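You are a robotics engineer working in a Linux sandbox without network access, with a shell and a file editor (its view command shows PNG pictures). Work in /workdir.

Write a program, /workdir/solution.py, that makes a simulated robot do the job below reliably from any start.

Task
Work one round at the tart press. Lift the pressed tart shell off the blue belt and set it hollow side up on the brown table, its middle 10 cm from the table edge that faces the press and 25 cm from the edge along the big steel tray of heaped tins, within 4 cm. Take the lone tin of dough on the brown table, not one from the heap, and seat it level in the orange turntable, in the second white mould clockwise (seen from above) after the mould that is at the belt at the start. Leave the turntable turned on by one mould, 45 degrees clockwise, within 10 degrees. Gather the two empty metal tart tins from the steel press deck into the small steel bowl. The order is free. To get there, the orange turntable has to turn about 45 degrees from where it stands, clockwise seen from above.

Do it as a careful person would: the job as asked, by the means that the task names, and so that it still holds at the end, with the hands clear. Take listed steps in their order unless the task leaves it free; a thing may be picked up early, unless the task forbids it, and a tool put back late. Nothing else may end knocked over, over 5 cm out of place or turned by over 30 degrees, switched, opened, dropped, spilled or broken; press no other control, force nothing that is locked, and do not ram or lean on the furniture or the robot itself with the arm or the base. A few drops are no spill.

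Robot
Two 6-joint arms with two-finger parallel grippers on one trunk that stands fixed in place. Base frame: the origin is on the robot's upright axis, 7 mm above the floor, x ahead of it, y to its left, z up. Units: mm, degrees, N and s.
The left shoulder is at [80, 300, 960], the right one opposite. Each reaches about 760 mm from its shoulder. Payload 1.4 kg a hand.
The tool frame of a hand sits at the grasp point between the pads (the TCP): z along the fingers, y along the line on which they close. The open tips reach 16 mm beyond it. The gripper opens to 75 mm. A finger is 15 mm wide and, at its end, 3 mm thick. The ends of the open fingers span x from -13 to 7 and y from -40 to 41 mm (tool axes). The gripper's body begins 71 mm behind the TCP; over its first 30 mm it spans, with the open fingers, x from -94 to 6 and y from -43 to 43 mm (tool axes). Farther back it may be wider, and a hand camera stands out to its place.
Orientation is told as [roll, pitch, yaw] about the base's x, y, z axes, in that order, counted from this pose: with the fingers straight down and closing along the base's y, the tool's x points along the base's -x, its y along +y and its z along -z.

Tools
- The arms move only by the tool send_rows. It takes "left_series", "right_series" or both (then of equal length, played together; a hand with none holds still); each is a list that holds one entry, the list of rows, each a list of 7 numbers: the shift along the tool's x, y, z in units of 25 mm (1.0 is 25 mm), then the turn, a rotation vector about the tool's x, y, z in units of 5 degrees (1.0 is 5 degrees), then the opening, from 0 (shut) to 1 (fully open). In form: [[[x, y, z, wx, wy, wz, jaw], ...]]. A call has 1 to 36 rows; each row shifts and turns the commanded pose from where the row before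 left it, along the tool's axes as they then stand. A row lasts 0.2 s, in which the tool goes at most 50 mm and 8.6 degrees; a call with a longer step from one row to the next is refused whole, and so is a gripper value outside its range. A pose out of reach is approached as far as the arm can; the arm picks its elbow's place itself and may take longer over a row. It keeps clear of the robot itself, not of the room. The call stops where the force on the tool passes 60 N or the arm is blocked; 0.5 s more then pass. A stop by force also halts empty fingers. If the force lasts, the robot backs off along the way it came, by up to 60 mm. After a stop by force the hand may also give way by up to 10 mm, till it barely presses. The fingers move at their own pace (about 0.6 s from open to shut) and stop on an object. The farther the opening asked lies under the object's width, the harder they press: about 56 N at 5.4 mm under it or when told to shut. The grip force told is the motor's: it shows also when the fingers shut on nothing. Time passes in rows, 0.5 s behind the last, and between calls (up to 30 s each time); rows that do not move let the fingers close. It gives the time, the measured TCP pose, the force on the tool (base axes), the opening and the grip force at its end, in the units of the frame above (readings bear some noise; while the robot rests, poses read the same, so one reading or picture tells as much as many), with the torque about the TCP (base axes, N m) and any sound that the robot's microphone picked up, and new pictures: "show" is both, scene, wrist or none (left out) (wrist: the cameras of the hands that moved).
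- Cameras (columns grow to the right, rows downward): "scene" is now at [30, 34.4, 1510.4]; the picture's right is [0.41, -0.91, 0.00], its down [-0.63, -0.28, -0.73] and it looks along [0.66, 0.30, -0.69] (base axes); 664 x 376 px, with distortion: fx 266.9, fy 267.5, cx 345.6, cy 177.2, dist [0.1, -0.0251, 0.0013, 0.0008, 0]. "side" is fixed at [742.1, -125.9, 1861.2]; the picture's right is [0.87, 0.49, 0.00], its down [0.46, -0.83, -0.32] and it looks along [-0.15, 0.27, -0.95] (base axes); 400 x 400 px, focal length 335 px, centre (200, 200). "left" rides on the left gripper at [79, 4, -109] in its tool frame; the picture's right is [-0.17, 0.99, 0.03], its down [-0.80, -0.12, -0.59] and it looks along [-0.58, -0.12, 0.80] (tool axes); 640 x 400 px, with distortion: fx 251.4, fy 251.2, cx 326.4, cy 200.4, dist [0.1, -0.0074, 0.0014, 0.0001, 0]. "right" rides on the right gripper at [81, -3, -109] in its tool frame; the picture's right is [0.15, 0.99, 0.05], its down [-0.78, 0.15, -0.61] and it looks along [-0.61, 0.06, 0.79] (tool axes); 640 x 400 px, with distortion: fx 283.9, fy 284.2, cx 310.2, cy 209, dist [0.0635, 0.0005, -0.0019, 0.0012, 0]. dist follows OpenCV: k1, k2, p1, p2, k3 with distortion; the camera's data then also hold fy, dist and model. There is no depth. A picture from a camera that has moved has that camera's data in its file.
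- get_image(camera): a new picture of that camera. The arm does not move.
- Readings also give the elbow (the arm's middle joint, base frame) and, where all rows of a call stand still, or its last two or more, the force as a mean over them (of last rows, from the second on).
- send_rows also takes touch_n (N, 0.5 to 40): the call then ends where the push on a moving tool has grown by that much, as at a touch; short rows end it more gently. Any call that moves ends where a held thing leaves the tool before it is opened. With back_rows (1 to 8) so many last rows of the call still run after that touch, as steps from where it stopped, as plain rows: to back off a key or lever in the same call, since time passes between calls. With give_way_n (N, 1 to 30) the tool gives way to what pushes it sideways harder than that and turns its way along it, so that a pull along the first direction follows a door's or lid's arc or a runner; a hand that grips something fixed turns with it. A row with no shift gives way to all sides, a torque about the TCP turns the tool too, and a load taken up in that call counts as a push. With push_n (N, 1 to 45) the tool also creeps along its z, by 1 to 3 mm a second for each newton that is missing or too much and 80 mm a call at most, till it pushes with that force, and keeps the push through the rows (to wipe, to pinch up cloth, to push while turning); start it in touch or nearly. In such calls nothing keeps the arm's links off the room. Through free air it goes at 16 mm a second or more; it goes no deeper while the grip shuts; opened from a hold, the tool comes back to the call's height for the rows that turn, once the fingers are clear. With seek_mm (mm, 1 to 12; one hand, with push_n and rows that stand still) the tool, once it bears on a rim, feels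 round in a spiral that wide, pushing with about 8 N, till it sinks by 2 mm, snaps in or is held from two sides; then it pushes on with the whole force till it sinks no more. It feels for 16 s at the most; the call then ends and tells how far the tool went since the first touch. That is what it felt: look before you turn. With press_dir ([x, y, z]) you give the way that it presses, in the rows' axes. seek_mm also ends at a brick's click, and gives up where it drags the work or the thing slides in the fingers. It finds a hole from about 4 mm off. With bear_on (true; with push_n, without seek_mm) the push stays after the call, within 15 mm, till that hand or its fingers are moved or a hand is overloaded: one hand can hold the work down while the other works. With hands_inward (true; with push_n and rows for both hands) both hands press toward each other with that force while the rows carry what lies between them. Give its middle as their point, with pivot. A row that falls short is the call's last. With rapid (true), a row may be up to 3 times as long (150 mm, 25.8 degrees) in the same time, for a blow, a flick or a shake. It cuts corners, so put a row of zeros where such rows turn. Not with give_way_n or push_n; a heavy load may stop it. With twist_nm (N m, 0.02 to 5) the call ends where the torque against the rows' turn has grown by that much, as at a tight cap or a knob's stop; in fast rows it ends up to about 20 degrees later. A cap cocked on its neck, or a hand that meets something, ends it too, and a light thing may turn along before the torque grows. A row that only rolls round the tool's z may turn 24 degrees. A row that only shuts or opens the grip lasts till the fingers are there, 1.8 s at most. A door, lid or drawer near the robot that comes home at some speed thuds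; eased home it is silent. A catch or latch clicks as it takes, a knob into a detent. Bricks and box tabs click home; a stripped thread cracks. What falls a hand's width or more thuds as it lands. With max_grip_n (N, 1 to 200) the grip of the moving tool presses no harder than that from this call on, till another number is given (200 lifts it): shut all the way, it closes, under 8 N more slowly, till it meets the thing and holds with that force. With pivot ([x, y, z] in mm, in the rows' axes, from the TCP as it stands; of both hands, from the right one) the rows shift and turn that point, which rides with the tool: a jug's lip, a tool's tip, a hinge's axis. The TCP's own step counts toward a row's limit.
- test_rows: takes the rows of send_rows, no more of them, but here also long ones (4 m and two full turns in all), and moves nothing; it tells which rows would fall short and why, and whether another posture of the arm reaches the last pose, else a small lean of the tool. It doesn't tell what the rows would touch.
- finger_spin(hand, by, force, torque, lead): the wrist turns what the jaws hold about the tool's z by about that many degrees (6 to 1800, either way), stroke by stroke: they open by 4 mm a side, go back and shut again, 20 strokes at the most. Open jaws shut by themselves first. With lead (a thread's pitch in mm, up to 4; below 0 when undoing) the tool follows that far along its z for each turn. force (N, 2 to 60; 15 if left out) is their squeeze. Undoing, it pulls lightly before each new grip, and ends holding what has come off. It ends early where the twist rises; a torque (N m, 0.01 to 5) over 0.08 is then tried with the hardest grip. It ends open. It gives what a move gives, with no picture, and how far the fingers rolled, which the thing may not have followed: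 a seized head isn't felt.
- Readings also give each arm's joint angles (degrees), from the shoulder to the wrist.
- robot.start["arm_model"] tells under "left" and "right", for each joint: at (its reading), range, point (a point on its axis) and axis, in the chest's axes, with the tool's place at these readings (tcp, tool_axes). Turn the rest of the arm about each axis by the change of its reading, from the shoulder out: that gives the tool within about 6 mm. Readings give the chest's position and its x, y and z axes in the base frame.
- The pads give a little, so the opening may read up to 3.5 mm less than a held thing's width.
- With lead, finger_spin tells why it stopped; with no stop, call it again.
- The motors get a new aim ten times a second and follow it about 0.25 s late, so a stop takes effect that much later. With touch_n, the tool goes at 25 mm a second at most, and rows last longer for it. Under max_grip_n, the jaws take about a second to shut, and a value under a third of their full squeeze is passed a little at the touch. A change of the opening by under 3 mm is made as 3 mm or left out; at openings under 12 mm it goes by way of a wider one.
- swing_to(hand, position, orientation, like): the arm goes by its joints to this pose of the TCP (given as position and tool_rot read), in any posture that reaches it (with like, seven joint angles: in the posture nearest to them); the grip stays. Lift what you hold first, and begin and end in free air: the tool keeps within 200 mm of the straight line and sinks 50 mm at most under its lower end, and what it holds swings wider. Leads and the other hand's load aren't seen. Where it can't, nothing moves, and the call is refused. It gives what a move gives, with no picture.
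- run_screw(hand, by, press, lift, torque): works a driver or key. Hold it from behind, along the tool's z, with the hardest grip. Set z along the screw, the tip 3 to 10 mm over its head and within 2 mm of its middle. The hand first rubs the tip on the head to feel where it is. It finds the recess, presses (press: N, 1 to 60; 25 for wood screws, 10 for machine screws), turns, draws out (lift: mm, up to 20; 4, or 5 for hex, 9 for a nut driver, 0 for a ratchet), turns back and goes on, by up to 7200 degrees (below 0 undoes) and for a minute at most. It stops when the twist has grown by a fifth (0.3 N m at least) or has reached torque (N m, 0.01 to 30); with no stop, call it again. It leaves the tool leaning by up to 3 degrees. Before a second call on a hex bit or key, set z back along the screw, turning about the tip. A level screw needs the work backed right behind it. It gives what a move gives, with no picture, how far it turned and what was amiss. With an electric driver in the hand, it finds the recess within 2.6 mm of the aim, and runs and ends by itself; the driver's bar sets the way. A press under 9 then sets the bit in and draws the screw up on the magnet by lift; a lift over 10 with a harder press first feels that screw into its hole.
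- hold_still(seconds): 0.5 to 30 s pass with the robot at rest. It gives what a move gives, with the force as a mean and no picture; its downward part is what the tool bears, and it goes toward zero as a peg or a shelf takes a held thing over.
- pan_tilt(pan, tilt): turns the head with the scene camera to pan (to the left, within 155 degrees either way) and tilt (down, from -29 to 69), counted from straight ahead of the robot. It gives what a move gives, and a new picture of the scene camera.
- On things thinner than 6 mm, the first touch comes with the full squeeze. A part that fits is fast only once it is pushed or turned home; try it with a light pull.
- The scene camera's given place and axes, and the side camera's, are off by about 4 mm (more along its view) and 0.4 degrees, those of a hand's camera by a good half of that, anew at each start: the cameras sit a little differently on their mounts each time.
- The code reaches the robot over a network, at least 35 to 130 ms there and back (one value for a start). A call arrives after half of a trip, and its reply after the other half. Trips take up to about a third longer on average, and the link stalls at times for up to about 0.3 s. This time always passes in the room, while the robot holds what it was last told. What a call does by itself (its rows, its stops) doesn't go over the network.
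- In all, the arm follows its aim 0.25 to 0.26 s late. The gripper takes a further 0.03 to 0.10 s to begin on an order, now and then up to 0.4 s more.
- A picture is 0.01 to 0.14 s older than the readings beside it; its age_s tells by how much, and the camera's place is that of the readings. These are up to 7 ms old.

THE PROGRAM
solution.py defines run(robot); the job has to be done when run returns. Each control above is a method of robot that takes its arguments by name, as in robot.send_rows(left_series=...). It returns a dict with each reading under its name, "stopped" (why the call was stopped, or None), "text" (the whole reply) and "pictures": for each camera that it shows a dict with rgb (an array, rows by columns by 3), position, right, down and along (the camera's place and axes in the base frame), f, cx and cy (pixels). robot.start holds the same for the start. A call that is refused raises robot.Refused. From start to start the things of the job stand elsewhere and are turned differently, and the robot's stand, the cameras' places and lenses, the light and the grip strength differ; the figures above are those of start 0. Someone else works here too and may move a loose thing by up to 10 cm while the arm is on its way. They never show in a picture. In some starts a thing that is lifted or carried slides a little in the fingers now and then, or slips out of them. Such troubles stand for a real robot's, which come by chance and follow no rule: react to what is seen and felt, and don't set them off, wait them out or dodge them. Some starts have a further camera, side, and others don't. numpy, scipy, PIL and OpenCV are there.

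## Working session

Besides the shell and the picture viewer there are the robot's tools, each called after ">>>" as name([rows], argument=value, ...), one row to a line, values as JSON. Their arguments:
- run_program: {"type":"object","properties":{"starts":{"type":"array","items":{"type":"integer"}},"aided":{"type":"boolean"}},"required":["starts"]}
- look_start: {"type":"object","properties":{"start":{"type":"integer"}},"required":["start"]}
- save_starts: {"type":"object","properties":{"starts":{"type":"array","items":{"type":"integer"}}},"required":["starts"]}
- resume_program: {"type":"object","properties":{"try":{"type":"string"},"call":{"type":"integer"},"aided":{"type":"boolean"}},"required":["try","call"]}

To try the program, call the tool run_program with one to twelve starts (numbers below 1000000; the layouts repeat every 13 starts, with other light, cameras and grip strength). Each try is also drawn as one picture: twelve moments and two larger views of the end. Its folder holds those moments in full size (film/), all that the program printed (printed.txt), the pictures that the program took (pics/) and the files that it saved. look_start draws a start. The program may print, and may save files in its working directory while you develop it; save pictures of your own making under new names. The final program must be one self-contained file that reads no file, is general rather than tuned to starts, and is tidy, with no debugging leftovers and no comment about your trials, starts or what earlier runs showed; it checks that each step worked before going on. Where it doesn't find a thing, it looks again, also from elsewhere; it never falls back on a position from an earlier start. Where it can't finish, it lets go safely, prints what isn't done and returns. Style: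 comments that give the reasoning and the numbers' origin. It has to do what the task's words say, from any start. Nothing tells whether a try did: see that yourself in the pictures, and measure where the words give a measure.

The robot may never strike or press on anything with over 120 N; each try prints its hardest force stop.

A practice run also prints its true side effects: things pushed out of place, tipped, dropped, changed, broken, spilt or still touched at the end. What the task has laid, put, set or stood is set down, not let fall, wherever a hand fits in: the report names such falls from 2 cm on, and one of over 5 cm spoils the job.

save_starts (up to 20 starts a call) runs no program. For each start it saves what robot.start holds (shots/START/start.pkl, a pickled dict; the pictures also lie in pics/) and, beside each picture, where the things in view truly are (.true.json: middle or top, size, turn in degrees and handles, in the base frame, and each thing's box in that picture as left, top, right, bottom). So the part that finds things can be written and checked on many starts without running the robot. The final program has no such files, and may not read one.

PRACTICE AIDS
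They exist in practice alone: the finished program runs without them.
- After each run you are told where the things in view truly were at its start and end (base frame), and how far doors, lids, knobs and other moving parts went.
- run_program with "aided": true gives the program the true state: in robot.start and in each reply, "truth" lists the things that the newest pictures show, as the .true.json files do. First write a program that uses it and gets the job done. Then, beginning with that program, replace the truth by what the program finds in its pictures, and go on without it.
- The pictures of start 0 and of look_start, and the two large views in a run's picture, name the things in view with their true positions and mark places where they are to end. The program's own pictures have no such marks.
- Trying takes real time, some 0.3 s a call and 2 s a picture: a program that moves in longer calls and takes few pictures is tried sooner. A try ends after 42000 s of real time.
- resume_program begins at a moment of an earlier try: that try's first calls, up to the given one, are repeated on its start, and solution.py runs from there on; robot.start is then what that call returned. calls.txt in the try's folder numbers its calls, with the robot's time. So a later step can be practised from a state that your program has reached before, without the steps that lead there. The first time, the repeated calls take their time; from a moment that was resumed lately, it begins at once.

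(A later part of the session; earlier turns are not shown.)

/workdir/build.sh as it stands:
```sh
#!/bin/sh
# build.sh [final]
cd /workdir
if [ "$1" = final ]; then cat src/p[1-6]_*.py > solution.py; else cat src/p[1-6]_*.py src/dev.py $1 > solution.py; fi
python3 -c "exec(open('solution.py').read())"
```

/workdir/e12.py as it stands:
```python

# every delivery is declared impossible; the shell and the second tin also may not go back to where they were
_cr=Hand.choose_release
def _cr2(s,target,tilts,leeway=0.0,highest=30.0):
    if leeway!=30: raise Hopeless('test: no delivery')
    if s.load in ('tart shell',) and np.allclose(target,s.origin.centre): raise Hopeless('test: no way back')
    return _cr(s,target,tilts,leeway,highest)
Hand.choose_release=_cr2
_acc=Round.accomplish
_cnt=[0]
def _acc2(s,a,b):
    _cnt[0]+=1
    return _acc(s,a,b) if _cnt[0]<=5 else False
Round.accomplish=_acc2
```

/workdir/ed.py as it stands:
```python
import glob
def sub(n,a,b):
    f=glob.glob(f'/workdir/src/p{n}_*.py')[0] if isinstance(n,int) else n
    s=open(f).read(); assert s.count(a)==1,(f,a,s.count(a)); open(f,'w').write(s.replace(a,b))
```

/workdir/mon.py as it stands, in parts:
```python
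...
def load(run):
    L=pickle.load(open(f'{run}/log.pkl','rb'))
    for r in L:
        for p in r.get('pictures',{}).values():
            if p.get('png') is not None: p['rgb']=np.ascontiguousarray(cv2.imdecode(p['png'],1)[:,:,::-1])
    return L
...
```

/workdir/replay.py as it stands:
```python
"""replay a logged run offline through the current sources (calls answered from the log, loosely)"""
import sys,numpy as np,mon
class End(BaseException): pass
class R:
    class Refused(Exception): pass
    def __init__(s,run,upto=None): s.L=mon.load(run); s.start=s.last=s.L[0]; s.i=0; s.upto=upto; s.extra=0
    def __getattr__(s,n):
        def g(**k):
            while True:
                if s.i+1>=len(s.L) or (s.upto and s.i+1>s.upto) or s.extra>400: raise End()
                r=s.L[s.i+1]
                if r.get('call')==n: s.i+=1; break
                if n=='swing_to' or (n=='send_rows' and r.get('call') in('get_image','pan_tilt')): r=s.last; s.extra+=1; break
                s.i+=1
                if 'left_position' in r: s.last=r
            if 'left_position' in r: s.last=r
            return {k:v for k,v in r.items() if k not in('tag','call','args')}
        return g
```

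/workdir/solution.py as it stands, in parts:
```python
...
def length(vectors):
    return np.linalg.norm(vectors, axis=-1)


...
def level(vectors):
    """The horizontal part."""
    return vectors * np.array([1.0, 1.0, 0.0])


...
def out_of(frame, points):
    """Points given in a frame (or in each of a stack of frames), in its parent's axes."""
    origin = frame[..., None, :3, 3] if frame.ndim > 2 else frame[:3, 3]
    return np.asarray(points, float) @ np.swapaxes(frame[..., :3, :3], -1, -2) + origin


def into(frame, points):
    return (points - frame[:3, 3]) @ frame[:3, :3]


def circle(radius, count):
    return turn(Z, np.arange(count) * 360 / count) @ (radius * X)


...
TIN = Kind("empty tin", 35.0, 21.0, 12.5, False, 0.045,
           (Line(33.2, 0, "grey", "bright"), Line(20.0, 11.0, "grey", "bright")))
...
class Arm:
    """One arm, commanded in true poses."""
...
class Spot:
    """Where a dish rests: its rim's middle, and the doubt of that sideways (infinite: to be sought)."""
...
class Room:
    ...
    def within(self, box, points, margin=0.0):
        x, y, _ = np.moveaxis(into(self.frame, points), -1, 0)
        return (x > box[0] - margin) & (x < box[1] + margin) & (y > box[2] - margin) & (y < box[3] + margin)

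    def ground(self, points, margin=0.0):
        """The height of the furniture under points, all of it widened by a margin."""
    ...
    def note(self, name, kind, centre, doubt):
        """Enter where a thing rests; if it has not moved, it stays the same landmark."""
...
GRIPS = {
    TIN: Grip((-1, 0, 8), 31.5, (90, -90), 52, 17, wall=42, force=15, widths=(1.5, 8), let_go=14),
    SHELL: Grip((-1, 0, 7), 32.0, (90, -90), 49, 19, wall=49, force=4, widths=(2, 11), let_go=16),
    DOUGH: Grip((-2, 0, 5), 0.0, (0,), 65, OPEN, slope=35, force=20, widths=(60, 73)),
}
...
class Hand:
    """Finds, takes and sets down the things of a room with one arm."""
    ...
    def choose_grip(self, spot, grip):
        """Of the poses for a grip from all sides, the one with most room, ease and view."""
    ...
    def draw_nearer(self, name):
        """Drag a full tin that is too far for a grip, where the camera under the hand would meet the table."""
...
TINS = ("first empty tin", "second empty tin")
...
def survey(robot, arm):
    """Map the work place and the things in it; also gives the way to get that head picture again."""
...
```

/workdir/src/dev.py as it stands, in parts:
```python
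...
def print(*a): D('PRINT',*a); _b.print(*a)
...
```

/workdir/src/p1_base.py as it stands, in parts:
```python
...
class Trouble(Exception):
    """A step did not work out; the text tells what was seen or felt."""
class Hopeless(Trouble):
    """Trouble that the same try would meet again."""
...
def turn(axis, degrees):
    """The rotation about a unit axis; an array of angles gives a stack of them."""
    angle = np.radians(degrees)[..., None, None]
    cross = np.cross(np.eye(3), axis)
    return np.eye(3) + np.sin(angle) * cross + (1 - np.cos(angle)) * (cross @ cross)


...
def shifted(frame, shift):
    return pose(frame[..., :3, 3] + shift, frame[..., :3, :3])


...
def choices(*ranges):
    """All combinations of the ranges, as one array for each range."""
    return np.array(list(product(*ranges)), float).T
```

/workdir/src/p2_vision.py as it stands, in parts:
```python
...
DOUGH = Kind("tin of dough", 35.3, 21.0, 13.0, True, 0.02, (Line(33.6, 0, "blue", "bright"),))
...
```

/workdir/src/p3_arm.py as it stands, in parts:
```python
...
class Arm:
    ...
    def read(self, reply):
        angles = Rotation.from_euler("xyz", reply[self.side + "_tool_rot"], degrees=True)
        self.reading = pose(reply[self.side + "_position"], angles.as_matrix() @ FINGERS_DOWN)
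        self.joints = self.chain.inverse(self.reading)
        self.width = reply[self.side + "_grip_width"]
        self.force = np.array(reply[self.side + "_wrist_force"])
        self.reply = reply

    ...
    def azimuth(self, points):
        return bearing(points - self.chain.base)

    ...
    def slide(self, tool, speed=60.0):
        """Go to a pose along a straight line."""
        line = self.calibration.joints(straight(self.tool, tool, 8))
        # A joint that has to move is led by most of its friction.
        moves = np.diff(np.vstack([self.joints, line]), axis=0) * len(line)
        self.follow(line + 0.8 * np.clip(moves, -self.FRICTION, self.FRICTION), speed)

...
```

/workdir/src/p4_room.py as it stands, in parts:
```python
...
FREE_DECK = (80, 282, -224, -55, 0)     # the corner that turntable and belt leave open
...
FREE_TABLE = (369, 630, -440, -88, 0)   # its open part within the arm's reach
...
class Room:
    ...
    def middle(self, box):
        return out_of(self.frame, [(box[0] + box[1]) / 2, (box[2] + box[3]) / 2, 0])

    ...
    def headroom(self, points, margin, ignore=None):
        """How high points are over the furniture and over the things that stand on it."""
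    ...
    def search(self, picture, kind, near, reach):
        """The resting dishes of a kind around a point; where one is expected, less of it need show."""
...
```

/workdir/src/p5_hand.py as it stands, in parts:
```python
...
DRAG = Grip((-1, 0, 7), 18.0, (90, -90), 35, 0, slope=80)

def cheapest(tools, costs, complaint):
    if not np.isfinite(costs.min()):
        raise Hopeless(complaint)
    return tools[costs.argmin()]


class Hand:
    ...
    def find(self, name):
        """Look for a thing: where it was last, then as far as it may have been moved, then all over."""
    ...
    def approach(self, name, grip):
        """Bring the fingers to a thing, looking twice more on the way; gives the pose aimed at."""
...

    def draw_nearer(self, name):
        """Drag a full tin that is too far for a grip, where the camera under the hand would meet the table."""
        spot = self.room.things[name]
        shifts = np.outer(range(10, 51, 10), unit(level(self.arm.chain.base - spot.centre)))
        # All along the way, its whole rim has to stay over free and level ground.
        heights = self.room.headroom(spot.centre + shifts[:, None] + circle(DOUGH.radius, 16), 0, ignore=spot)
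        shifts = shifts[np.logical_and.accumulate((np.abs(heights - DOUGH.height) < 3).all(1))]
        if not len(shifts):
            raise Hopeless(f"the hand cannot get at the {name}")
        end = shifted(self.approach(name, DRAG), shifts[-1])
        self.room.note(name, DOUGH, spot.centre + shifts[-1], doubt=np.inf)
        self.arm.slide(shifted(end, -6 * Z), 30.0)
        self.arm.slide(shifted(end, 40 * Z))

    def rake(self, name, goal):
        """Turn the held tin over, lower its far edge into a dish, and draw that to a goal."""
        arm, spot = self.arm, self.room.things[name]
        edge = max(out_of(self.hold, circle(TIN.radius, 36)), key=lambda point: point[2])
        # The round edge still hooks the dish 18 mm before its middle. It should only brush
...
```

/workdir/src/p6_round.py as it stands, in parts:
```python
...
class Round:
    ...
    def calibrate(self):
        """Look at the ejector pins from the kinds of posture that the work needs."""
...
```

View /workdir/tmp/a.png

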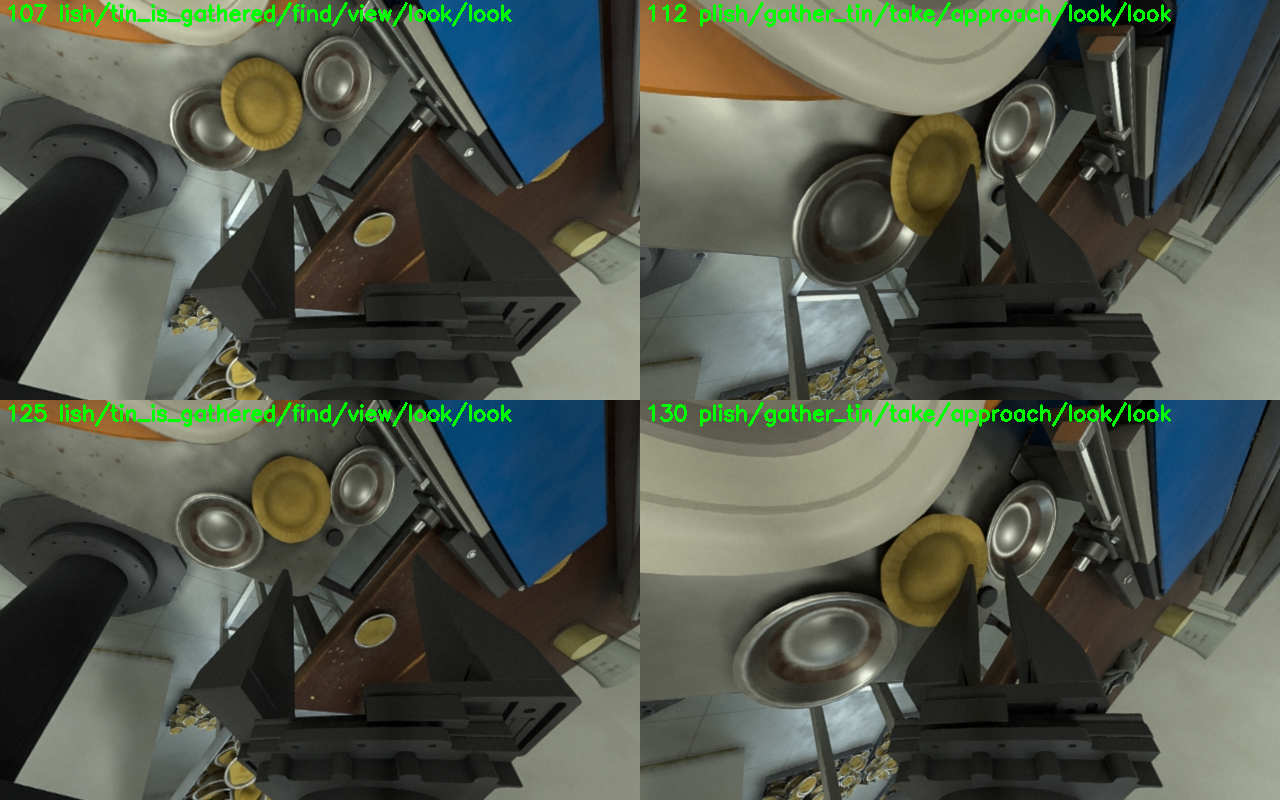

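```bash
cd /workdir && python3 - <<'EOF'
from ed import sub
sub(5,'''        others = [self.room.middle(box) + self.origin.kind.height * Z for box in (FREE_DECK, FREE_TABLE)]
        for place in (self.origin.centre, *others):
''','''        name, height = self.load, self.origin.kind.height
        others = [self.room.middle(box) + height * Z for box in (FREE_TABLE, FREE_DECK)]
        for place in (self.origin.centre, *others):
''')
sub(5,'''            if not self.load:
                return
        raise Trouble(f"the {self.load} cannot be set down anywhere")
''','''            if not self.load:
                return self.enter(name)
        raise Trouble(f"the {name} cannot be set down anywhere")
''')
sub(5,'''    def confirm(self, name, picture):''','''    def enter(self, name):
        """Look for a thing whose place is in doubt, since the hand keeps clear only of what is in the map."""
        if np.isinf(self.room.things[name].doubt):
            with suppress(Trouble):
                self.find(name)

    def confirm(self, name, picture):''')
sub(6,'''        """Do the steps, and give those that are not done."""
''','''        """Do the steps, and give those that are not done."""
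        self.calibrate()
        for name in list(self.room.things):
            self.hand.enter(name)
''')
sub(6,'''                 rear_tin]
        self.calibrate()
''','''                 rear_tin]
''')
EOF
./build.sh e12.py; grep -h "cal " runs/02[69]_*/dbg.txt runs/030_*/dbg.txt | grep -o "'[a-z ]*': (\[[^)]*inf)" | sort | uniq -c; grep -l "cal .*inf" runs/02[69]_*/dbg.txt runs/030_*/dbg.txt
```

```text
      7 'second empty tin': ([181.0, -139.0], inf)
      7 'second empty tin': ([181.0, -140.0], inf)
runs/026_start35/dbg.txt
runs/026_start36/dbg.txt
runs/026_start37/dbg.txt
runs/026_start42/dbg.txt
runs/029_start47/dbg.txt
runs/029_start48/dbg.txt
runs/029_start49/dbg.txt
runs/029_start56/dbg.txt
runs/029_start57/dbg.txt
runs/029_start59/dbg.txt
runs/029_start72/dbg.txt
runs/030_start74/dbg.txt
runs/030_start75/dbg.txt
runs/030_start79/dbg.txt
```

>>> run_program(starts=[86,80], aided=true)

```text
start 86: the program ran to its end; ended at 227 s after 140 calls; force stops 0; side effects: none; picture: runs/032_start86/film.png
truly, at the start (base frame, mm): tart shell middle [816.0, 228.0, 875.0], turned -146.0 degrees; brown table top [753.0, -81.0, 810.0], turned -139.0 degrees; tin of dough middle [679.0, 54.0, 817.0], turned -83.0 degrees; front mould top [475.0, 420.0, 867.0], turned -139.0 degrees; orange turntable middle [572.0, 514.0, 850.0], turned to -0.0 degrees (shut 0.0, open 360.0); browned tart tin middle [552.0, 273.0, 816.0], turned -139.0 degrees; small steel bowl middle [659.0, -163.0, 840.0], turned 148.0 degrees; browned tart tin middle [653.0, 277.0, 816.0], turned -64.0 degrees; tin of dough middle [353.0, -299.0, 843.0], turned 46.0 degrees; tin of dough middle [305.0, -268.0, 827.0], turned 116.0 degrees; tin of dough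 middle [282.0, -249.0, 833.0], turned -76.0 degrees; tin of dough middle [294.0, -324.0, 808.0], turned -1.0 degrees; tin of dough middle [353.0, -266.0, 822.0], turned -177.0 degrees; tin of dough middle [340.0, -381.0, 837.0], turned 134.0 degrees; tin of dough middle [387.0, -341.0, 842.0], turned 86.0 degrees; tin of dough middle [340.0, -382.0, 822.0], turned -138.0 degrees
truly, at the end (base frame, mm): tart shell middle [674.0, -24.0, 817.0], turned -164.0 degrees; brown table top [753.0, -81.0, 810.0], turned -139.0 degrees; tin of dough middle [678.0, 57.0, 817.0], turned -83.0 degrees; front mould top [475.0, 420.0, 867.0], turned -139.0 degrees; orange turntable middle [572.0, 514.0, 850.0], turned to -0.0 degrees (shut 0.0, open 360.0); browned tart tin middle [551.0, 271.0, 816.0], turned -146.0 degrees; small steel bowl middle [659.0, -163.0, 840.0], turned 148.0 degrees; browned tart tin middle [643.0, 265.0, 816.0], turned -77.0 degrees; tin of dough middle [353.0, -299.0, 843.0], turned 46.0 degrees; tin of dough middle [305.0, -268.0, 827.0], turned 116.0 degrees; tin of dough middle [282.0, -249.0, 833.0], turned -76.0 degrees; tin of dough middle [294.0, -324.0, 808.0], turned -1.0 degrees; tin of dough middle [353.0, -266.0, 822.0], turned -177.0 degrees; tin of dough middle [340.0, -381.0, 837.0], turned 134.0 degrees; tin of dough middle [387.0, -341.0, 842.0], turned 86.0 degrees; tin of dough middle [340.0, -382.0, 822.0], turned -138.0 degrees
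truly, parts that move: orange turntable turns from 0 (shut) to 360 (open) degrees: -0 at the start, -0 to -0 on the way, -0 at the end
Trouble: test: no delivery.
Trouble: test: no delivery.
Trouble: the turntable is not turned on without the tin in its mould.
Trouble: test: no delivery.
Trouble: test: no delivery.
Not done: put the first empty tin into the bowl; seat the tin of dough in its mould; turn the turntable on by one mould; set the tart shell on the table; put the second empty tin into the bowl.

start 80: the program ran to its end; ended at 204 s after 121 calls; force stops 0; side effects: none; picture: runs/032_start80/film.png
truly, at the start (base frame, mm): tart shell middle [718.0, 375.0, 859.0], turned -134.0 degrees; brown table top [705.0, 82.0, 795.0], turned -129.0 degrees; tin of dough middle [633.0, 218.0, 802.0], turned -10.0 degrees; front mould top [341.0, 524.0, 852.0], turned -129.0 degrees; orange turntable middle [419.0, 634.0, 835.0], turned to -0.0 degrees (shut 0.0, open 360.0); browned tart tin middle [443.0, 394.0, 801.0], turned -129.0 degrees; small steel bowl middle [582.0, 94.0, 825.0], turned 61.0 degrees; browned tart tin middle [541.0, 416.0, 801.0], turned -54.0 degrees; tin of dough middle [429.0, -321.0, 825.0], turned 65.0 degrees; tin of dough middle [353.0, -288.0, 821.0], turned 145.0 degrees; tin of dough middle [471.0, -305.0, 849.0], turned 75.0 degrees; tin of dough middle [431.0, -308.0, 807.0], turned 64.0 degrees; tin of dough middle [392.0, -240.0, 827.0], turned 96.0 degrees; tin of dough middle [354.0, -289.0, 807.0], turned -128.0 degrees; checked cloth middle [197.0, 645.0, 794.0], its own corners [[164.0, 718.0, 736.0], [105.0, 569.0, 781.0], [263.0, 550.0, 796.0], [281.0, 733.0, 798.0]], 87% lying open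; dough crumb middle [255.0, 672.0, 835.0], turned -29.0 degrees
truly, at the end (base frame, mm): tart shell middle [460.0, 409.0, 808.0], turned -114.0 degrees; brown table top [705.0, 82.0, 795.0], turned -129.0 degrees; tin of dough middle [651.0, 142.0, 802.0], turned -8.0 degrees; front mould top [341.0, 524.0, 852.0], turned -129.0 degrees; orange turntable middle [419.0, 634.0, 835.0], turned to -0.0 degrees (shut 0.0, open 360.0); browned tart tin middle [408.0, 387.0, 801.0], turned -139.0 degrees; small steel bowl middle [582.0, 94.0, 825.0], turned 61.0 degrees; browned tart tin middle [546.0, 400.0, 801.0], turned -63.0 degrees; tin of dough middle [429.0, -321.0, 825.0], turned 65.0 degrees; tin of dough middle [353.0, -288.0, 821.0], turned 145.0 degrees; tin of dough middle [471.0, -305.0, 849.0], turned 75.0 degrees; tin of dough middle [431.0, -308.0, 807.0], turned 64.0 degrees; tin of dough middle [392.0, -240.0, 827.0], turned 96.0 degrees; tin of dough middle [354.0, -289.0, 807.0], turned -128.0 degrees; tin of dough middle [413.0, -328.0, 793.0], turned 125.0 degrees; tin of dough middle [355.0, -289.0, 792.0], turned -4.0 degrees
truly, parts that move: orange turntable turns from 0 (shut) to 360 (open) degrees: -0 at the start, -0 to -0 on the way, -0 at the end
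Trouble: test: no delivery.
Trouble: the tin of dough does not show where it was.
Trouble: the hand cannot get at the tin of dough.
Trouble: the turntable is not turned on without the tin in its mould.
Trouble: test: no delivery.
Trouble: test: no delivery.
Not done: put the first empty tin into the bowl; seat the tin of dough in its mould; turn the turntable on by one mould; set the tart shell on the table; put the second empty tin into the bowl.
```

```bash
cd /workdir; echo ----; cat moves.py; echo; ls -lt t3*.py t2*.py | head -20; grep -l "choose_grip" t*.py; grep -n "dough" runs/032_start80/dbg.txt | cut -c1-170 | head
```

```text
----
"""when did a named thing move (aided logs)"""
import pickle,sys,numpy as np
np.set_printoptions(precision=1,suppress=True)
name=sys.argv[1]
for rn in sys.argv[2:]:
    L=pickle.load(open(f'{rn}/log.pkl','rb')); last=None
    for i,r in enumerate(L):
        c=[t for t in r.get('truth',[]) if t['name']==name]
        if not c: continue
        p=np.array(c[0]['centre'])
        if last is not None and np.linalg.norm(p-last)>1.5: print(rn[-7:],i,r['tag'][-30:],p-last,c[0].get('tilt'),r.get('left_wrist_force'))
        last=p

-rw-r--r-- 1 agent agent 1492 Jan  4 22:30 t36.py
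-rw-r--r-- 1 agent agent  998 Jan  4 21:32 t35.py
-rw-r--r-- 1 agent agent  709 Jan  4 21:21 t34.py
-rw-r--r-- 1 agent agent  797 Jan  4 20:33 t33.py
-rw-r--r-- 1 agent agent  500 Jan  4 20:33 t32.py
-rw-r--r-- 1 agent agent 1046 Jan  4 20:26 t31.py
-rw-r--r-- 1 agent agent  823 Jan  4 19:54 t30.py
-rw-r--r-- 1 agent agent  822 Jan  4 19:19 t29.py
-rw-r--r-- 1 agent agent  636 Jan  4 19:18 t28.py
-rw-r--r-- 1 agent agent 1076 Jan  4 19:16 t27.py
-rw-r--r-- 1 agent agent  957 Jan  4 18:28 t26.py
-rw-r--r-- 1 agent agent  673 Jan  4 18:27 t25.py
-rw-r--r-- 1 agent agent  834 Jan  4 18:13 t24.py
-rw-r--r-- 1 agent agent 1604 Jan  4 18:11 t23.py
-rw-r--r-- 1 agent agent  464 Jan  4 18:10 t22.py
-rw-r--r-- 1 agent agent 1049 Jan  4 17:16 t21.py
-rw-r--r-- 1 agent agent  569 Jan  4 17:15 t20.py
-rw-r--r-- 1 agent agent  688 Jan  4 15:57 t3.py
-rw-r--r-- 1 agent agent 1406 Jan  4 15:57 t2.py
t28.py
7:[16] cal [ 0.6 -0.7 -0.4  1.1 -0.6 -0.8  1.4 -2.3  2.4 -0.1] mount [-0.3  1.8  1. ] axis [412.7 638.8 801.3] {'first empty tin': ([167.0, -175.0], 3.0), 'second empty t
32:[46]  look dough[-0.6_-0.8_3._] bowl[-0.7_-2.4_-1.6]
33:[46]  spot tin of dough 15 [ 424.8 -194.7   13.5] s 0.94 lean 2 el 65 true-est [ 5.7 -5.7 -7. ] tilt 0
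34:[46] grip tin of dough at [ 421.2 -196.9   16.4] pitch 61 swing 0 roll 1 elbow 43
36:[49]  spot tin of dough 15 NONE true-est [ 23.7 -81.7  -6.4] tilt 0
37:[49] PRINT Trouble: the tin of dough does not show where it was.
39:[54]  spot tin of dough 15 NONE true-est [ 23.7 -81.7  -6.4] tilt 0
40:[54]  spot tin of dough 130 [ 486.4 -242.2   13.6] s 0.89 lean 1 el 51 true-est [ 4.4 -6.4 -7.1] tilt 0
41:[54] PRINT Trouble: the hand cannot get at the tin of dough.
89:[120]  look dough[0.3_3._-0.5]
```

```bash
cd /workdir && cat t28.py; python3 mon.py runs/032_start80 2 1 46 54; python3 - <<'EOF'
# all disturbances seen: displacement in press frame
import glob,re,numpy as np
seen=set()
for f in sorted(glob.glob('runs/0*/dbg.txt')):
    L=open(f).read().split('\n'); last={}
    for i,l in enumerate(L):
        m=re.match(r'\[\d+\]\s+spot ([a-z ]+) (\d+) \[([^\]]*)\]',l)
        if m: last[m[1]]=np.array(m[3].split(),float)
        m=re.search(r'PRINT Trouble: the ([a-z ]+) does not show',l)
        if m and m[1] in last:
            for l2 in L[i:]:
                m2=re.match(r'\[\d+\]\s+spot '+m[1]+r' (\d+) \[([^\]]*)\]',l2)
                if m2:
                    p=np.array(m2[2].split(),float); d=p-last[m[1]]
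                    print(f[5:-8],m[1],last[m[1]][:2],'->',p[:2],'d',round(np.linalg.norm(d[:2])),'dir',round(np.degrees(np.arctan2(d[1],d[0])))); break
print(len(glob.glob('runs/0*/dbg.txt')))
EOF
```

```text
"""reach map for the shell on the belt"""
import replay,time
exec(open('solution.py').read())
rr=replay.R('runs/016_start30'); arm=Arm(rr,'left'); room,lo=survey(rr,arm); h=Hand(arm,room,lo)
for v in (-14,7,25,45):
    o=[]
    for u in range(420,530,4):
        room.note('tart shell',SHELL,out_of(room.frame,[u,v,0]),np.inf); sp=room.things['tart shell']
        try: t=h.choose_grip(sp,GRIPS[SHELL]); o.append(f"{length(level(sp.centre-arm.chain.base)):.0f}:"+_desc(h,t).split('] ')[1].replace('pitch ','p').replace(' swing ','s').replace(' roll ','r').replace(' elbow ','e'))
        except Hopeless: break
    _b.print(v,o[-9::2])
009_start0 tin of dough [ 419.9 -216.8] -> [ 503.2 -220.6] d 83 dir -3
009_start1 tin of dough [ 418.7 -214.3] -> [ 439.5 -269.7] d 59 dir -69
010_start5 first empty tin [ 151.9 -189.4] -> [ 174.4 -169.4] d 30 dir 42
010_start7 tin of dough [ 414.7 -205. ] -> [ 416.1 -205.4] d 1 dir -16
010_start8 second empty tin [230.  -91.2] -> [ 208.4 -160. ] d 72 dir -107
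012_start10 second empty tin [240.7 -88.2] -> [ 202.8 -153.7] d 76 dir -120
012_start2 tin of dough [ 427.3 -189.4] -> [ 468.3 -158.2] d 52 dir 37
013_start20 tin of dough [ 422.3 -188.1] -> [ 422.7 -191.5] d 3 dir -83
015_start20 tin of dough [ 449.  -197.9] -> [ 446.6 -202.1] d 5 dir -120
015_start21 tin of dough [ 480.6 -182. ] -> [ 482.  -185.5] d 4 dir -68
015_start22 tin of dough [ 467.5 -191.8] -> [ 467.5 -196.3] d 4 dir -90
016_start27 tin of dough [ 419.3 -217.9] -> [ 461.6 -129.8] d 98 dir 64
016_start28 tart shell [392.9 -17. ] -> [447.9  21.2] d 67 dir 35
016_start30 tart shell [388.7 -14.4] -> [470.9   6.7] d 85 dir 14
017_start33 tin of dough [ 414.5 -198. ] -> [ 416.4 -200.8] d 3 dir -56
017_start33 tin of dough [370.1  -1.6] -> [373.4   0.4] d 4 dir 31
017_start33 tin of dough [370.6   1.3] -> [371.6   0.6] d 1 dir -35
017_start33 tin of dough [372.2  -1.5] -> [377.3   9.5] d 12 dir 65
017_start33 tin of dough [371.4  -1.2] -> [ 3.718e+02 -3.000e-01] d 1 dir 66
026_start38 tin of dough [ 418.9 -197.5] -> [ 425.3 -255.9] d 59 dir -84
027_start20 first empty tin [ 167.8 -174.3] -> [ 137.3 -179.5] d 31 dir -170
029_start51 tin of dough [ 418.8 -197.1] -> [ 420.1 -198.7] d 2 dir -51
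029_start51 tart shell [397.3 -11.3] -> [418.  12.] d 31 dir 48
029_start60 first empty tin [229.6 -93.8] -> [ 177.6 -168.7] d 91 dir -125
029_start72 first empty tin [ 167.4 -174. ] -> [ 124.  -187.1] d 45 dir -163
030_start81 first empty tin [ 168.1 -173.9] -> [ 140.7 -188.4] d 31 dir -152
030_start84 first empty tin [ 133.3 -193.1] -> [ 164. -172.] d 37 dir 35
030_start86 first empty tin [ 167. -174.] -> [ 197.7 -176.2] d 31 dir -4
032_start80 tin of dough [ 424.8 -194.7] -> [ 486.4 -242.2] d 78 dir -38
90
```

View /workdir/tmp/a.png

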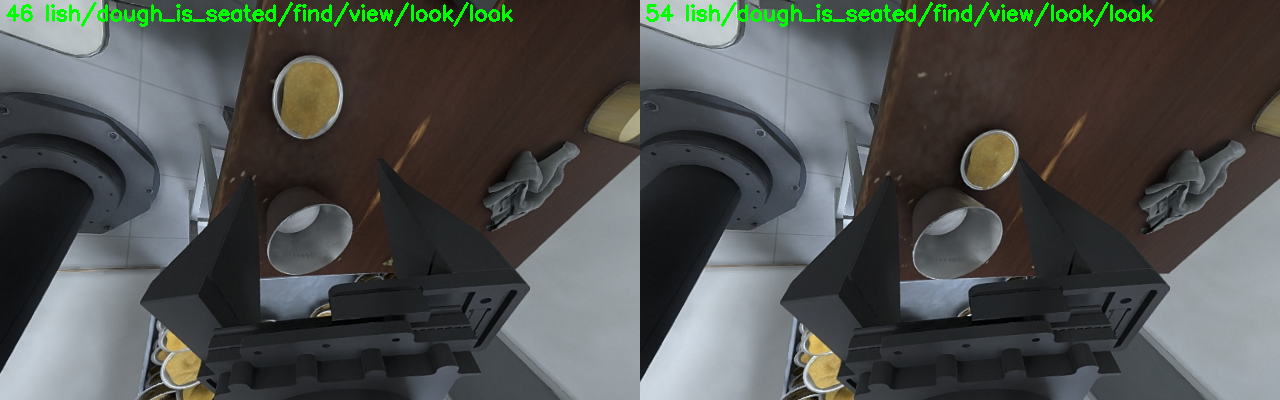

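```bash
cd /workdir && nproc && cat > t37.py <<'EOF'
"""feasibility maps of moved things: t37.py RUN"""
import replay,sys,pickle,copy
exec(open('solution.py').read())
print=lambda *a:None
D=lambda *a:None
rn=sys.argv[1]; which=sys.argv[2].split(',')
rr=replay.R(rn); arm=Arm(rr,'left'); room,lo=survey(rr,arm); h=Hand(arm,room,lo)
if np.isinf(room.things[TINS[1]].doubt): room.note(TINS[1],TIN,out_of(room.frame,[232,-93,0]),3.)
order=sorted(TINS,key=lambda t:into(room.frame,room.things[t].centre)[1])
names={'f':order[0],'r':order[1],'d':'tin of dough','s':'tart shell'}
base=dict(room.things); res={}
class Done(Exception): pass
def app(name,grip): h.choose_grip(room.things[name],grip); raise Done()
h.approach=app
for w in which:
    name=names[w]; out=[]
    for rad in (35,55,75,95):
        for d in circle(rad,16):
            room.things=dict(base); sp=base[name]; p=sp.centre+d
            if w in 'drs': del room.things[order[0]]
            if w in 'rs': del room.things['tin of dough']
            box={'d':(369,900,-440,-88),'s':(195,557,-42,74)}.get(w,(-260,282,-224,-52))
            if not room.within(box,p,-21): continue
            if w in 'fr' and length(level(p-room.axis))<186+30: continue
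            if any(length(level(p-o.centre))<o.kind.radius+33 for k,o in room.things.items() if k!=name): continue
            del room.things[name]; room.things[name]=Spot(sp.kind,level(p)+(max(room.ground(p),room.level)+sp.kind.height)*Z if w=='s' else p,6.)
            try: h.choose_grip(room.things[name],GRIPS[sp.kind]); r='ok'
            except Hopeless:
                r='no'
                if w=='d':
                    try: h.draw_nearer(name)
                    except Done: r='drag'
                    except Hopeless: pass
            out.append((into(room.frame,p)[:2],r))
    res[w]=out
    _b.print(rn[9:],'L',int(rn.split('start')[1])%13,w,{k:sum(r==k for _,r in out) for k in('ok','drag','no')},[p.round().astype(int).tolist() for p,r in out if r=='no'][:9],'bowl' if w=='d' else '',into(room.frame,base['bowl'].centre)[:2].round() if w=='d' else '',flush=True)
EOF
./build.sh; export OMP_NUM_THREADS=1 OPENBLAS_NUM_THREADS=1; time (for r in 026_start39 026_start40 030_start80 030_start81 029_start56 029_start57 030_start84 029_start59 029_start47 026_start35 026_start36 026_start37 026_start38; do echo runs/$r; done | xargs -P 8 -I{} python3 t37.py {} d,f,r,s > tmp/feas.txt); sort -k4,4 -k3,3n tmp/feas.txt
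```

```text
2
start39 L 0 d {'ok': 38, 'drag': 3, 'no': 1} [[489, -279]] bowl [ 499. -363.]
start40 L 1 d {'ok': 44, 'drag': 0, 'no': 0} [] bowl [ 532. -375.]
start80 L 2 d {'ok': 32, 'drag': 1, 'no': 3} [[457, -238], [470, -112], [506, -241]] bowl [ 462. -322.]
start81 L 3 d {'ok': 40, 'drag': 3, 'no': 0} [] bowl [ 499. -390.]
start56 L 4 d {'ok': 38, 'drag': 9, 'no': 2} [[478, -115], [406, -110]] bowl [ 501. -360.]
start57 L 5 d {'ok': 43, 'drag': 0, 'no': 0} [] bowl [ 492. -361.]
start84 L 6 d {'ok': 37, 'drag': 0, 'no': 0} [] bowl [ 555. -306.]
start59 L 7 d {'ok': 32, 'drag': 6, 'no': 2} [[453, -117], [416, -110]] bowl [ 523. -332.]
start47 L 8 d {'ok': 39, 'drag': 4, 'no': 0} [] bowl [ 568. -378.]
start35 L 9 d {'ok': 43, 'drag': 4, 'no': 1} [[511, -261]] bowl [ 531. -342.]
start36 L 10 d {'ok': 40, 'drag': 2, 'no': 0} [] bowl [ 563. -340.]
start37 L 11 d {'ok': 43, 'drag': 4, 'no': 0} [] bowl [ 569. -346.]
start38 L 12 d {'ok': 37, 'drag': 0, 'no': 2} [[457, -112], [505, -238]] bowl [ 512. -324.]
start39 L 0 f {'ok': 11, 'drag': 0, 'no': 0} []  
start40 L 1 f {'ok': 10, 'drag': 0, 'no': 0} []  
start80 L 2 f {'ok': 13, 'drag': 0, 'no': 0} []  
start81 L 3 f {'ok': 14, 'drag': 0, 'no': 0} []  
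start56 L 4 f {'ok': 15, 'drag': 0, 'no': 0} []  
start57 L 5 f {'ok': 13, 'drag': 0, 'no': 0} []  
start84 L 6 f {'ok': 9, 'drag': 0, 'no': 0} []  
start59 L 7 f {'ok': 14, 'drag': 0, 'no': 0} []  
start47 L 8 f {'ok': 14, 'drag': 0, 'no': 0} []  
start35 L 9 f {'ok': 12, 'drag': 0, 'no': 0} []  
start36 L 10 f {'ok': 11, 'drag': 0, 'no': 0} []  
start37 L 11 f {'ok': 10, 'drag': 0, 'no': 0} []  
start38 L 12 f {'ok': 13, 'drag': 0, 'no': 0} []  
start39 L 0 r {'ok': 21, 'drag': 0, 'no': 0} []  
start40 L 1 r {'ok': 18, 'drag': 0, 'no': 0} []  
start80 L 2 r {'ok': 21, 'drag': 0, 'no': 0} []  
start81 L 3 r {'ok': 18, 'drag': 0, 'no': 0} []  
start56 L 4 r {'ok': 18, 'drag': 0, 'no': 0} []  
start57 L 5 r {'ok': 17, 'drag': 0, 'no': 0} []  
start84 L 6 r {'ok': 22, 'drag': 0, 'no': 0} []  
start59 L 7 r {'ok': 18, 'drag': 0, 'no': 0} []  
start47 L 8 r {'ok': 18, 'drag': 0, 'no': 0} []  
start35 L 9 r {'ok': 19, 'drag': 0, 'no': 0} []  
start36 L 10 r {'ok': 18, 'drag': 0, 'no': 0} []  
start37 L 11 r {'ok': 18, 'drag': 0, 'no': 0} []  
start38 L 12 r {'ok': 18, 'drag': 0, 'no': 0} []  
start39 L 0 s {'ok': 28, 'drag': 0, 'no': 1} [[462, 29]]  
start40 L 1 s {'ok': 29, 'drag': 0, 'no': 0} []  
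start80 L 2 s {'ok': 26, 'drag': 0, 'no': 0} []  
start81 L 3 s {'ok': 22, 'drag': 0, 'no': 8} [[427, 34], [409, 47], [438, 16], [441, 48], [461, -6], [457, 23], [481, -6], [475, 30]]  
start56 L 4 s {'ok': 26, 'drag': 0, 'no': 3} [[450, 36], [465, 49], [483, 17]]  
start57 L 5 s {'ok': 32, 'drag': 0, 'no': 0} []  
start84 L 6 s {'ok': 28, 'drag': 0, 'no': 0} []  
start59 L 7 s {'ok': 18, 'drag': 0, 'no': 12} [[404, 19], [412, 8], [418, 33], [401, 45], [380, 50], [434, -5], [430, 16], [433, 48], [454, -6]]  
start47 L 8 s {'ok': 20, 'drag': 0, 'no': 10} [[399, 24], [412, 39], [393, 50], [372, 53], [431, 1], [425, 22], [451, 3], [443, 31], [471, 4]]  
start35 L 9 s {'ok': 26, 'drag': 0, 'no': 2} [[475, 46], [492, 13]]  
start36 L 10 s {'ok': 21, 'drag': 0, 'no': 8} [[422, 39], [404, 51], [434, 21], [436, 53], [458, 0], [452, 28], [478, 0], [471, 36]]  
start37 L 11 s {'ok': 26, 'drag': 0, 'no': 2} [[449, 46], [468, 14]]  
start38 L 12 s {'ok': 28, 'drag': 0, 'no': 0} []  
real	2m33.754s
user	4m38.261s
sys	0m23.971s
```

```bash
cd /workdir && python3 - <<'EOF'
from ed import sub
s=open('src/p5_hand.py').read()
a=s.index('    def draw_nearer(self, name):'); b=s.index('        self.arm.slide(shifted(end, -6 * Z), 30.0)')
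s=s[:a]+'''    def draw_nearer(self, name):
        """Drag a full tin that is too far off for a grip, or too close to something, onto open ground."""
        spot = self.room.things[name]
        aside, way = choices(range(-60, 61, 20), range(20, 51, 10))
        shifts = -way[:, None] * (turn(Z, self.arm.azimuth(spot.centre) + aside) @ X)

        def uneven(radius):
            heights = self.room.headroom(spot.centre + shifts[:, None] + circle(radius, 16), 0, ignore=spot)
            return (np.abs(heights - DOUGH.height) > 3).sum(1)

        # Its whole rim has to end over free and level ground, and the fingers want 25 mm more.
        # One unit of cost is worth 10 mm of reach.
        costs = (np.where(uneven(DOUGH.radius), np.inf, uneven(DOUGH.radius + 25))
                 - way * np.cos(np.radians(aside)) / 10)
        shift = cheapest(shifts, costs, f"the hand cannot get at the {name}")
        end = shifted(self.approach(name, DRAG), shift)
        self.room.note(name, DOUGH, spot.centre + shift, doubt=np.inf)
'''+s[b:]
open('src/p5_hand.py','w').write(s)
sub(5,'''def cheapest(tools, costs, complaint):
    if not np.isfinite(costs.min()):
        raise Hopeless(complaint)
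    return tools[costs.argmin()]''','''def cheapest(options, costs, complaint):
    if not np.isfinite(costs.min()):
        raise Hopeless(complaint)
    return options[costs.argmin()]''')
t=open('t37.py').read()
t=t.replace('''                    try: h.draw_nearer(name)
                    except Done: r='drag'
                    except Hopeless: pass
''','''                    for k in range(3):
                        try: h.draw_nearer(name)
                        except Done: pass
                        except Hopeless: break
                        room.things[name].doubt=6.
                        try: h.choose_grip(room.things[name],GRIPS[sp.kind]); r='drag' if k==0 else 'drag2'; break
                        except Hopeless: pass
''').replace("def app(name,grip): h.choose_grip(room.things[name],grip); raise Done()","def app(name,grip): return h.choose_grip(room.things[name],grip)\ndef sl(*a): raise Done()\narm.slide=sl").replace("('ok','drag','no')","('ok','drag','drag2','no')")
open('t37.py','w').write(t)
EOF
./build.sh; export OMP_NUM_THREADS=1 OPENBLAS_NUM_THREADS=1; time (for r in 026_start39 026_start40 030_start80 030_start81 029_start56 029_start57 030_start84 029_start59 029_start47 026_start35 026_start36 026_start37 026_start38; do echo runs/$r; done | xargs -P 2 -I{} python3 t37.py {} d > tmp/feas.txt); sort -k4,4 -k3,3n tmp/feas.txt; cat e7.py e8.py
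```

```text
start39 L 0 d {'ok': 38, 'drag': 4, 'drag2': 0, 'no': 0} [] bowl [ 499. -363.]
start40 L 1 d {'ok': 44, 'drag': 0, 'drag2': 0, 'no': 0} [] bowl [ 532. -375.]
start80 L 2 d {'ok': 32, 'drag': 4, 'drag2': 0, 'no': 0} [] bowl [ 462. -322.]
start81 L 3 d {'ok': 40, 'drag': 3, 'drag2': 0, 'no': 0} [] bowl [ 499. -390.]
start56 L 4 d {'ok': 38, 'drag': 11, 'drag2': 0, 'no': 0} [] bowl [ 501. -360.]
start57 L 5 d {'ok': 43, 'drag': 0, 'drag2': 0, 'no': 0} [] bowl [ 492. -361.]
start84 L 6 d {'ok': 37, 'drag': 0, 'drag2': 0, 'no': 0} [] bowl [ 555. -306.]
start59 L 7 d {'ok': 32, 'drag': 8, 'drag2': 0, 'no': 0} [] bowl [ 523. -332.]
start47 L 8 d {'ok': 39, 'drag': 4, 'drag2': 0, 'no': 0} [] bowl [ 568. -378.]
start35 L 9 d {'ok': 43, 'drag': 5, 'drag2': 0, 'no': 0} [] bowl [ 531. -342.]
start36 L 10 d {'ok': 40, 'drag': 2, 'drag2': 0, 'no': 0} [] bowl [ 563. -340.]
start37 L 11 d {'ok': 43, 'drag': 4, 'drag2': 0, 'no': 0} [] bowl [ 569. -346.]
start38 L 12 d {'ok': 37, 'drag': 2, 'drag2': 0, 'no': 0} [] bowl [ 512. -324.]
def _w(s):
    s.calibrate(); h=s.hand; h.find('tin of dough')
    c=s.room.things['tin of dough'].centre; out=level(c-s.arm.chain.base)
    t=h.approach('tin of dough',Grip((-1,0,7),55.0,(90,-90),22,0,slope=80))
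    e=shifted(t,(745-length(out)+14)*unit(out))
    with suppress(Trouble):
        s.arm.slide(e,25.0); s.arm.slide(shifted(t,40*Z))
    s.room.note('tin of dough',DOUGH,c+60*unit(out),np.inf)
    return [] if s.accomplish(s.dough_is_seated,s.seat_dough) else ['dough']
Round.work=_w
_cal=Round.calibrate
def _w(s):
    _cal(s); h=s.hand; h.find('tart shell'); h.find(TINS[0]); h.take(TINS[0])
    c=s.room.things['tart shell'].centre; out=level(c-s.arm.chain.base)
    g=c+(818-length(out)+14)*unit(out)
    arm=s.arm; edge=max(out_of(h.hold,circle(35,36)),key=lambda p:p[2]); ax=aim(arm.azimuth(c)+6,0,-90)
    t=pose(c-17*Z-ax@edge,ax)
    with suppress(Trouble):
        h.travel(shifted(t,35*Z)); h.look(); arm.land(t,Z); arm.slide(shifted(t,g-c-3*Z),25.0); arm.slide(shifted(t,.8*(g-c)+35*Z))
    s.room.note('tart shell',SHELL,g,np.inf)
    h.put_back()
Round.calibrate=_w
real	1m22.:00s
user	2m30.707s
sys	0m7.730s
```

```bash
cd /workdir && sed -n 48,58p runs/032_start80/calls.txt | cut -c1-120; python3 - <<'EOF'
import pickle
L=pickle.load(open('runs/032_start80/log.pkl','rb'))
print([k for k in L[0] if k not in L[54]], L[54]['call'])
open('e13.py','w').write(f'''
_run0=_run
def _run(robot):
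    robot.start=dict(robot.start); robot.start.setdefault('arm_model',{L[0]['arm_model']!r})
    _run0(robot)
''')
EOF
./build.sh e13.py
```

```text
48 89.4 s swing_to
49 89.5 s get_image
50 91.5 s send_rows
51 92.7 s send_rows
52 93.4 s swing_to
53 96.8 s send_rows
54 96.9 s get_image
55 99.4 s send_rows
56 100.8 s send_rows
57 101.6 s swing_to
58 103.5 s send_rows
['time', 'left_position', 'left_tool_rot', 'left_wrist_force', 'left_ft_torque', 'left_grip_width', 'left_grasp_force', 'left_joint angles', 'left_elbow', 'right_position', 'right_tool_rot', 'right_wrist_force', 'right_ft_torque', 'right_grip_width', 'right_grasp_force', 'right_joint angles', 'right_elbow', 'chest position', 'chest axes', 'head pan, tilt', 'arm_model'] get_image
```

```bash
cd /workdir && python3 - <<'EOF'
import pickle
L=pickle.load(open('runs/032_start80/log.pkl','rb'))
open('e13.py','w').write(f'''
_run0=_run
def _run(robot):
    pics=robot.start['pictures']
    robot.start=dict(robot.hold_still(seconds=0.5),pictures=pics); robot.start.setdefault('arm_model',{L[0]['arm_model']!r})
    robot.start.setdefault('head pan, tilt',{L[0]['head pan, tilt']!r})
    _run0(robot)
''')
EOF
./build.sh e13.py
```

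```text
(no output)
```

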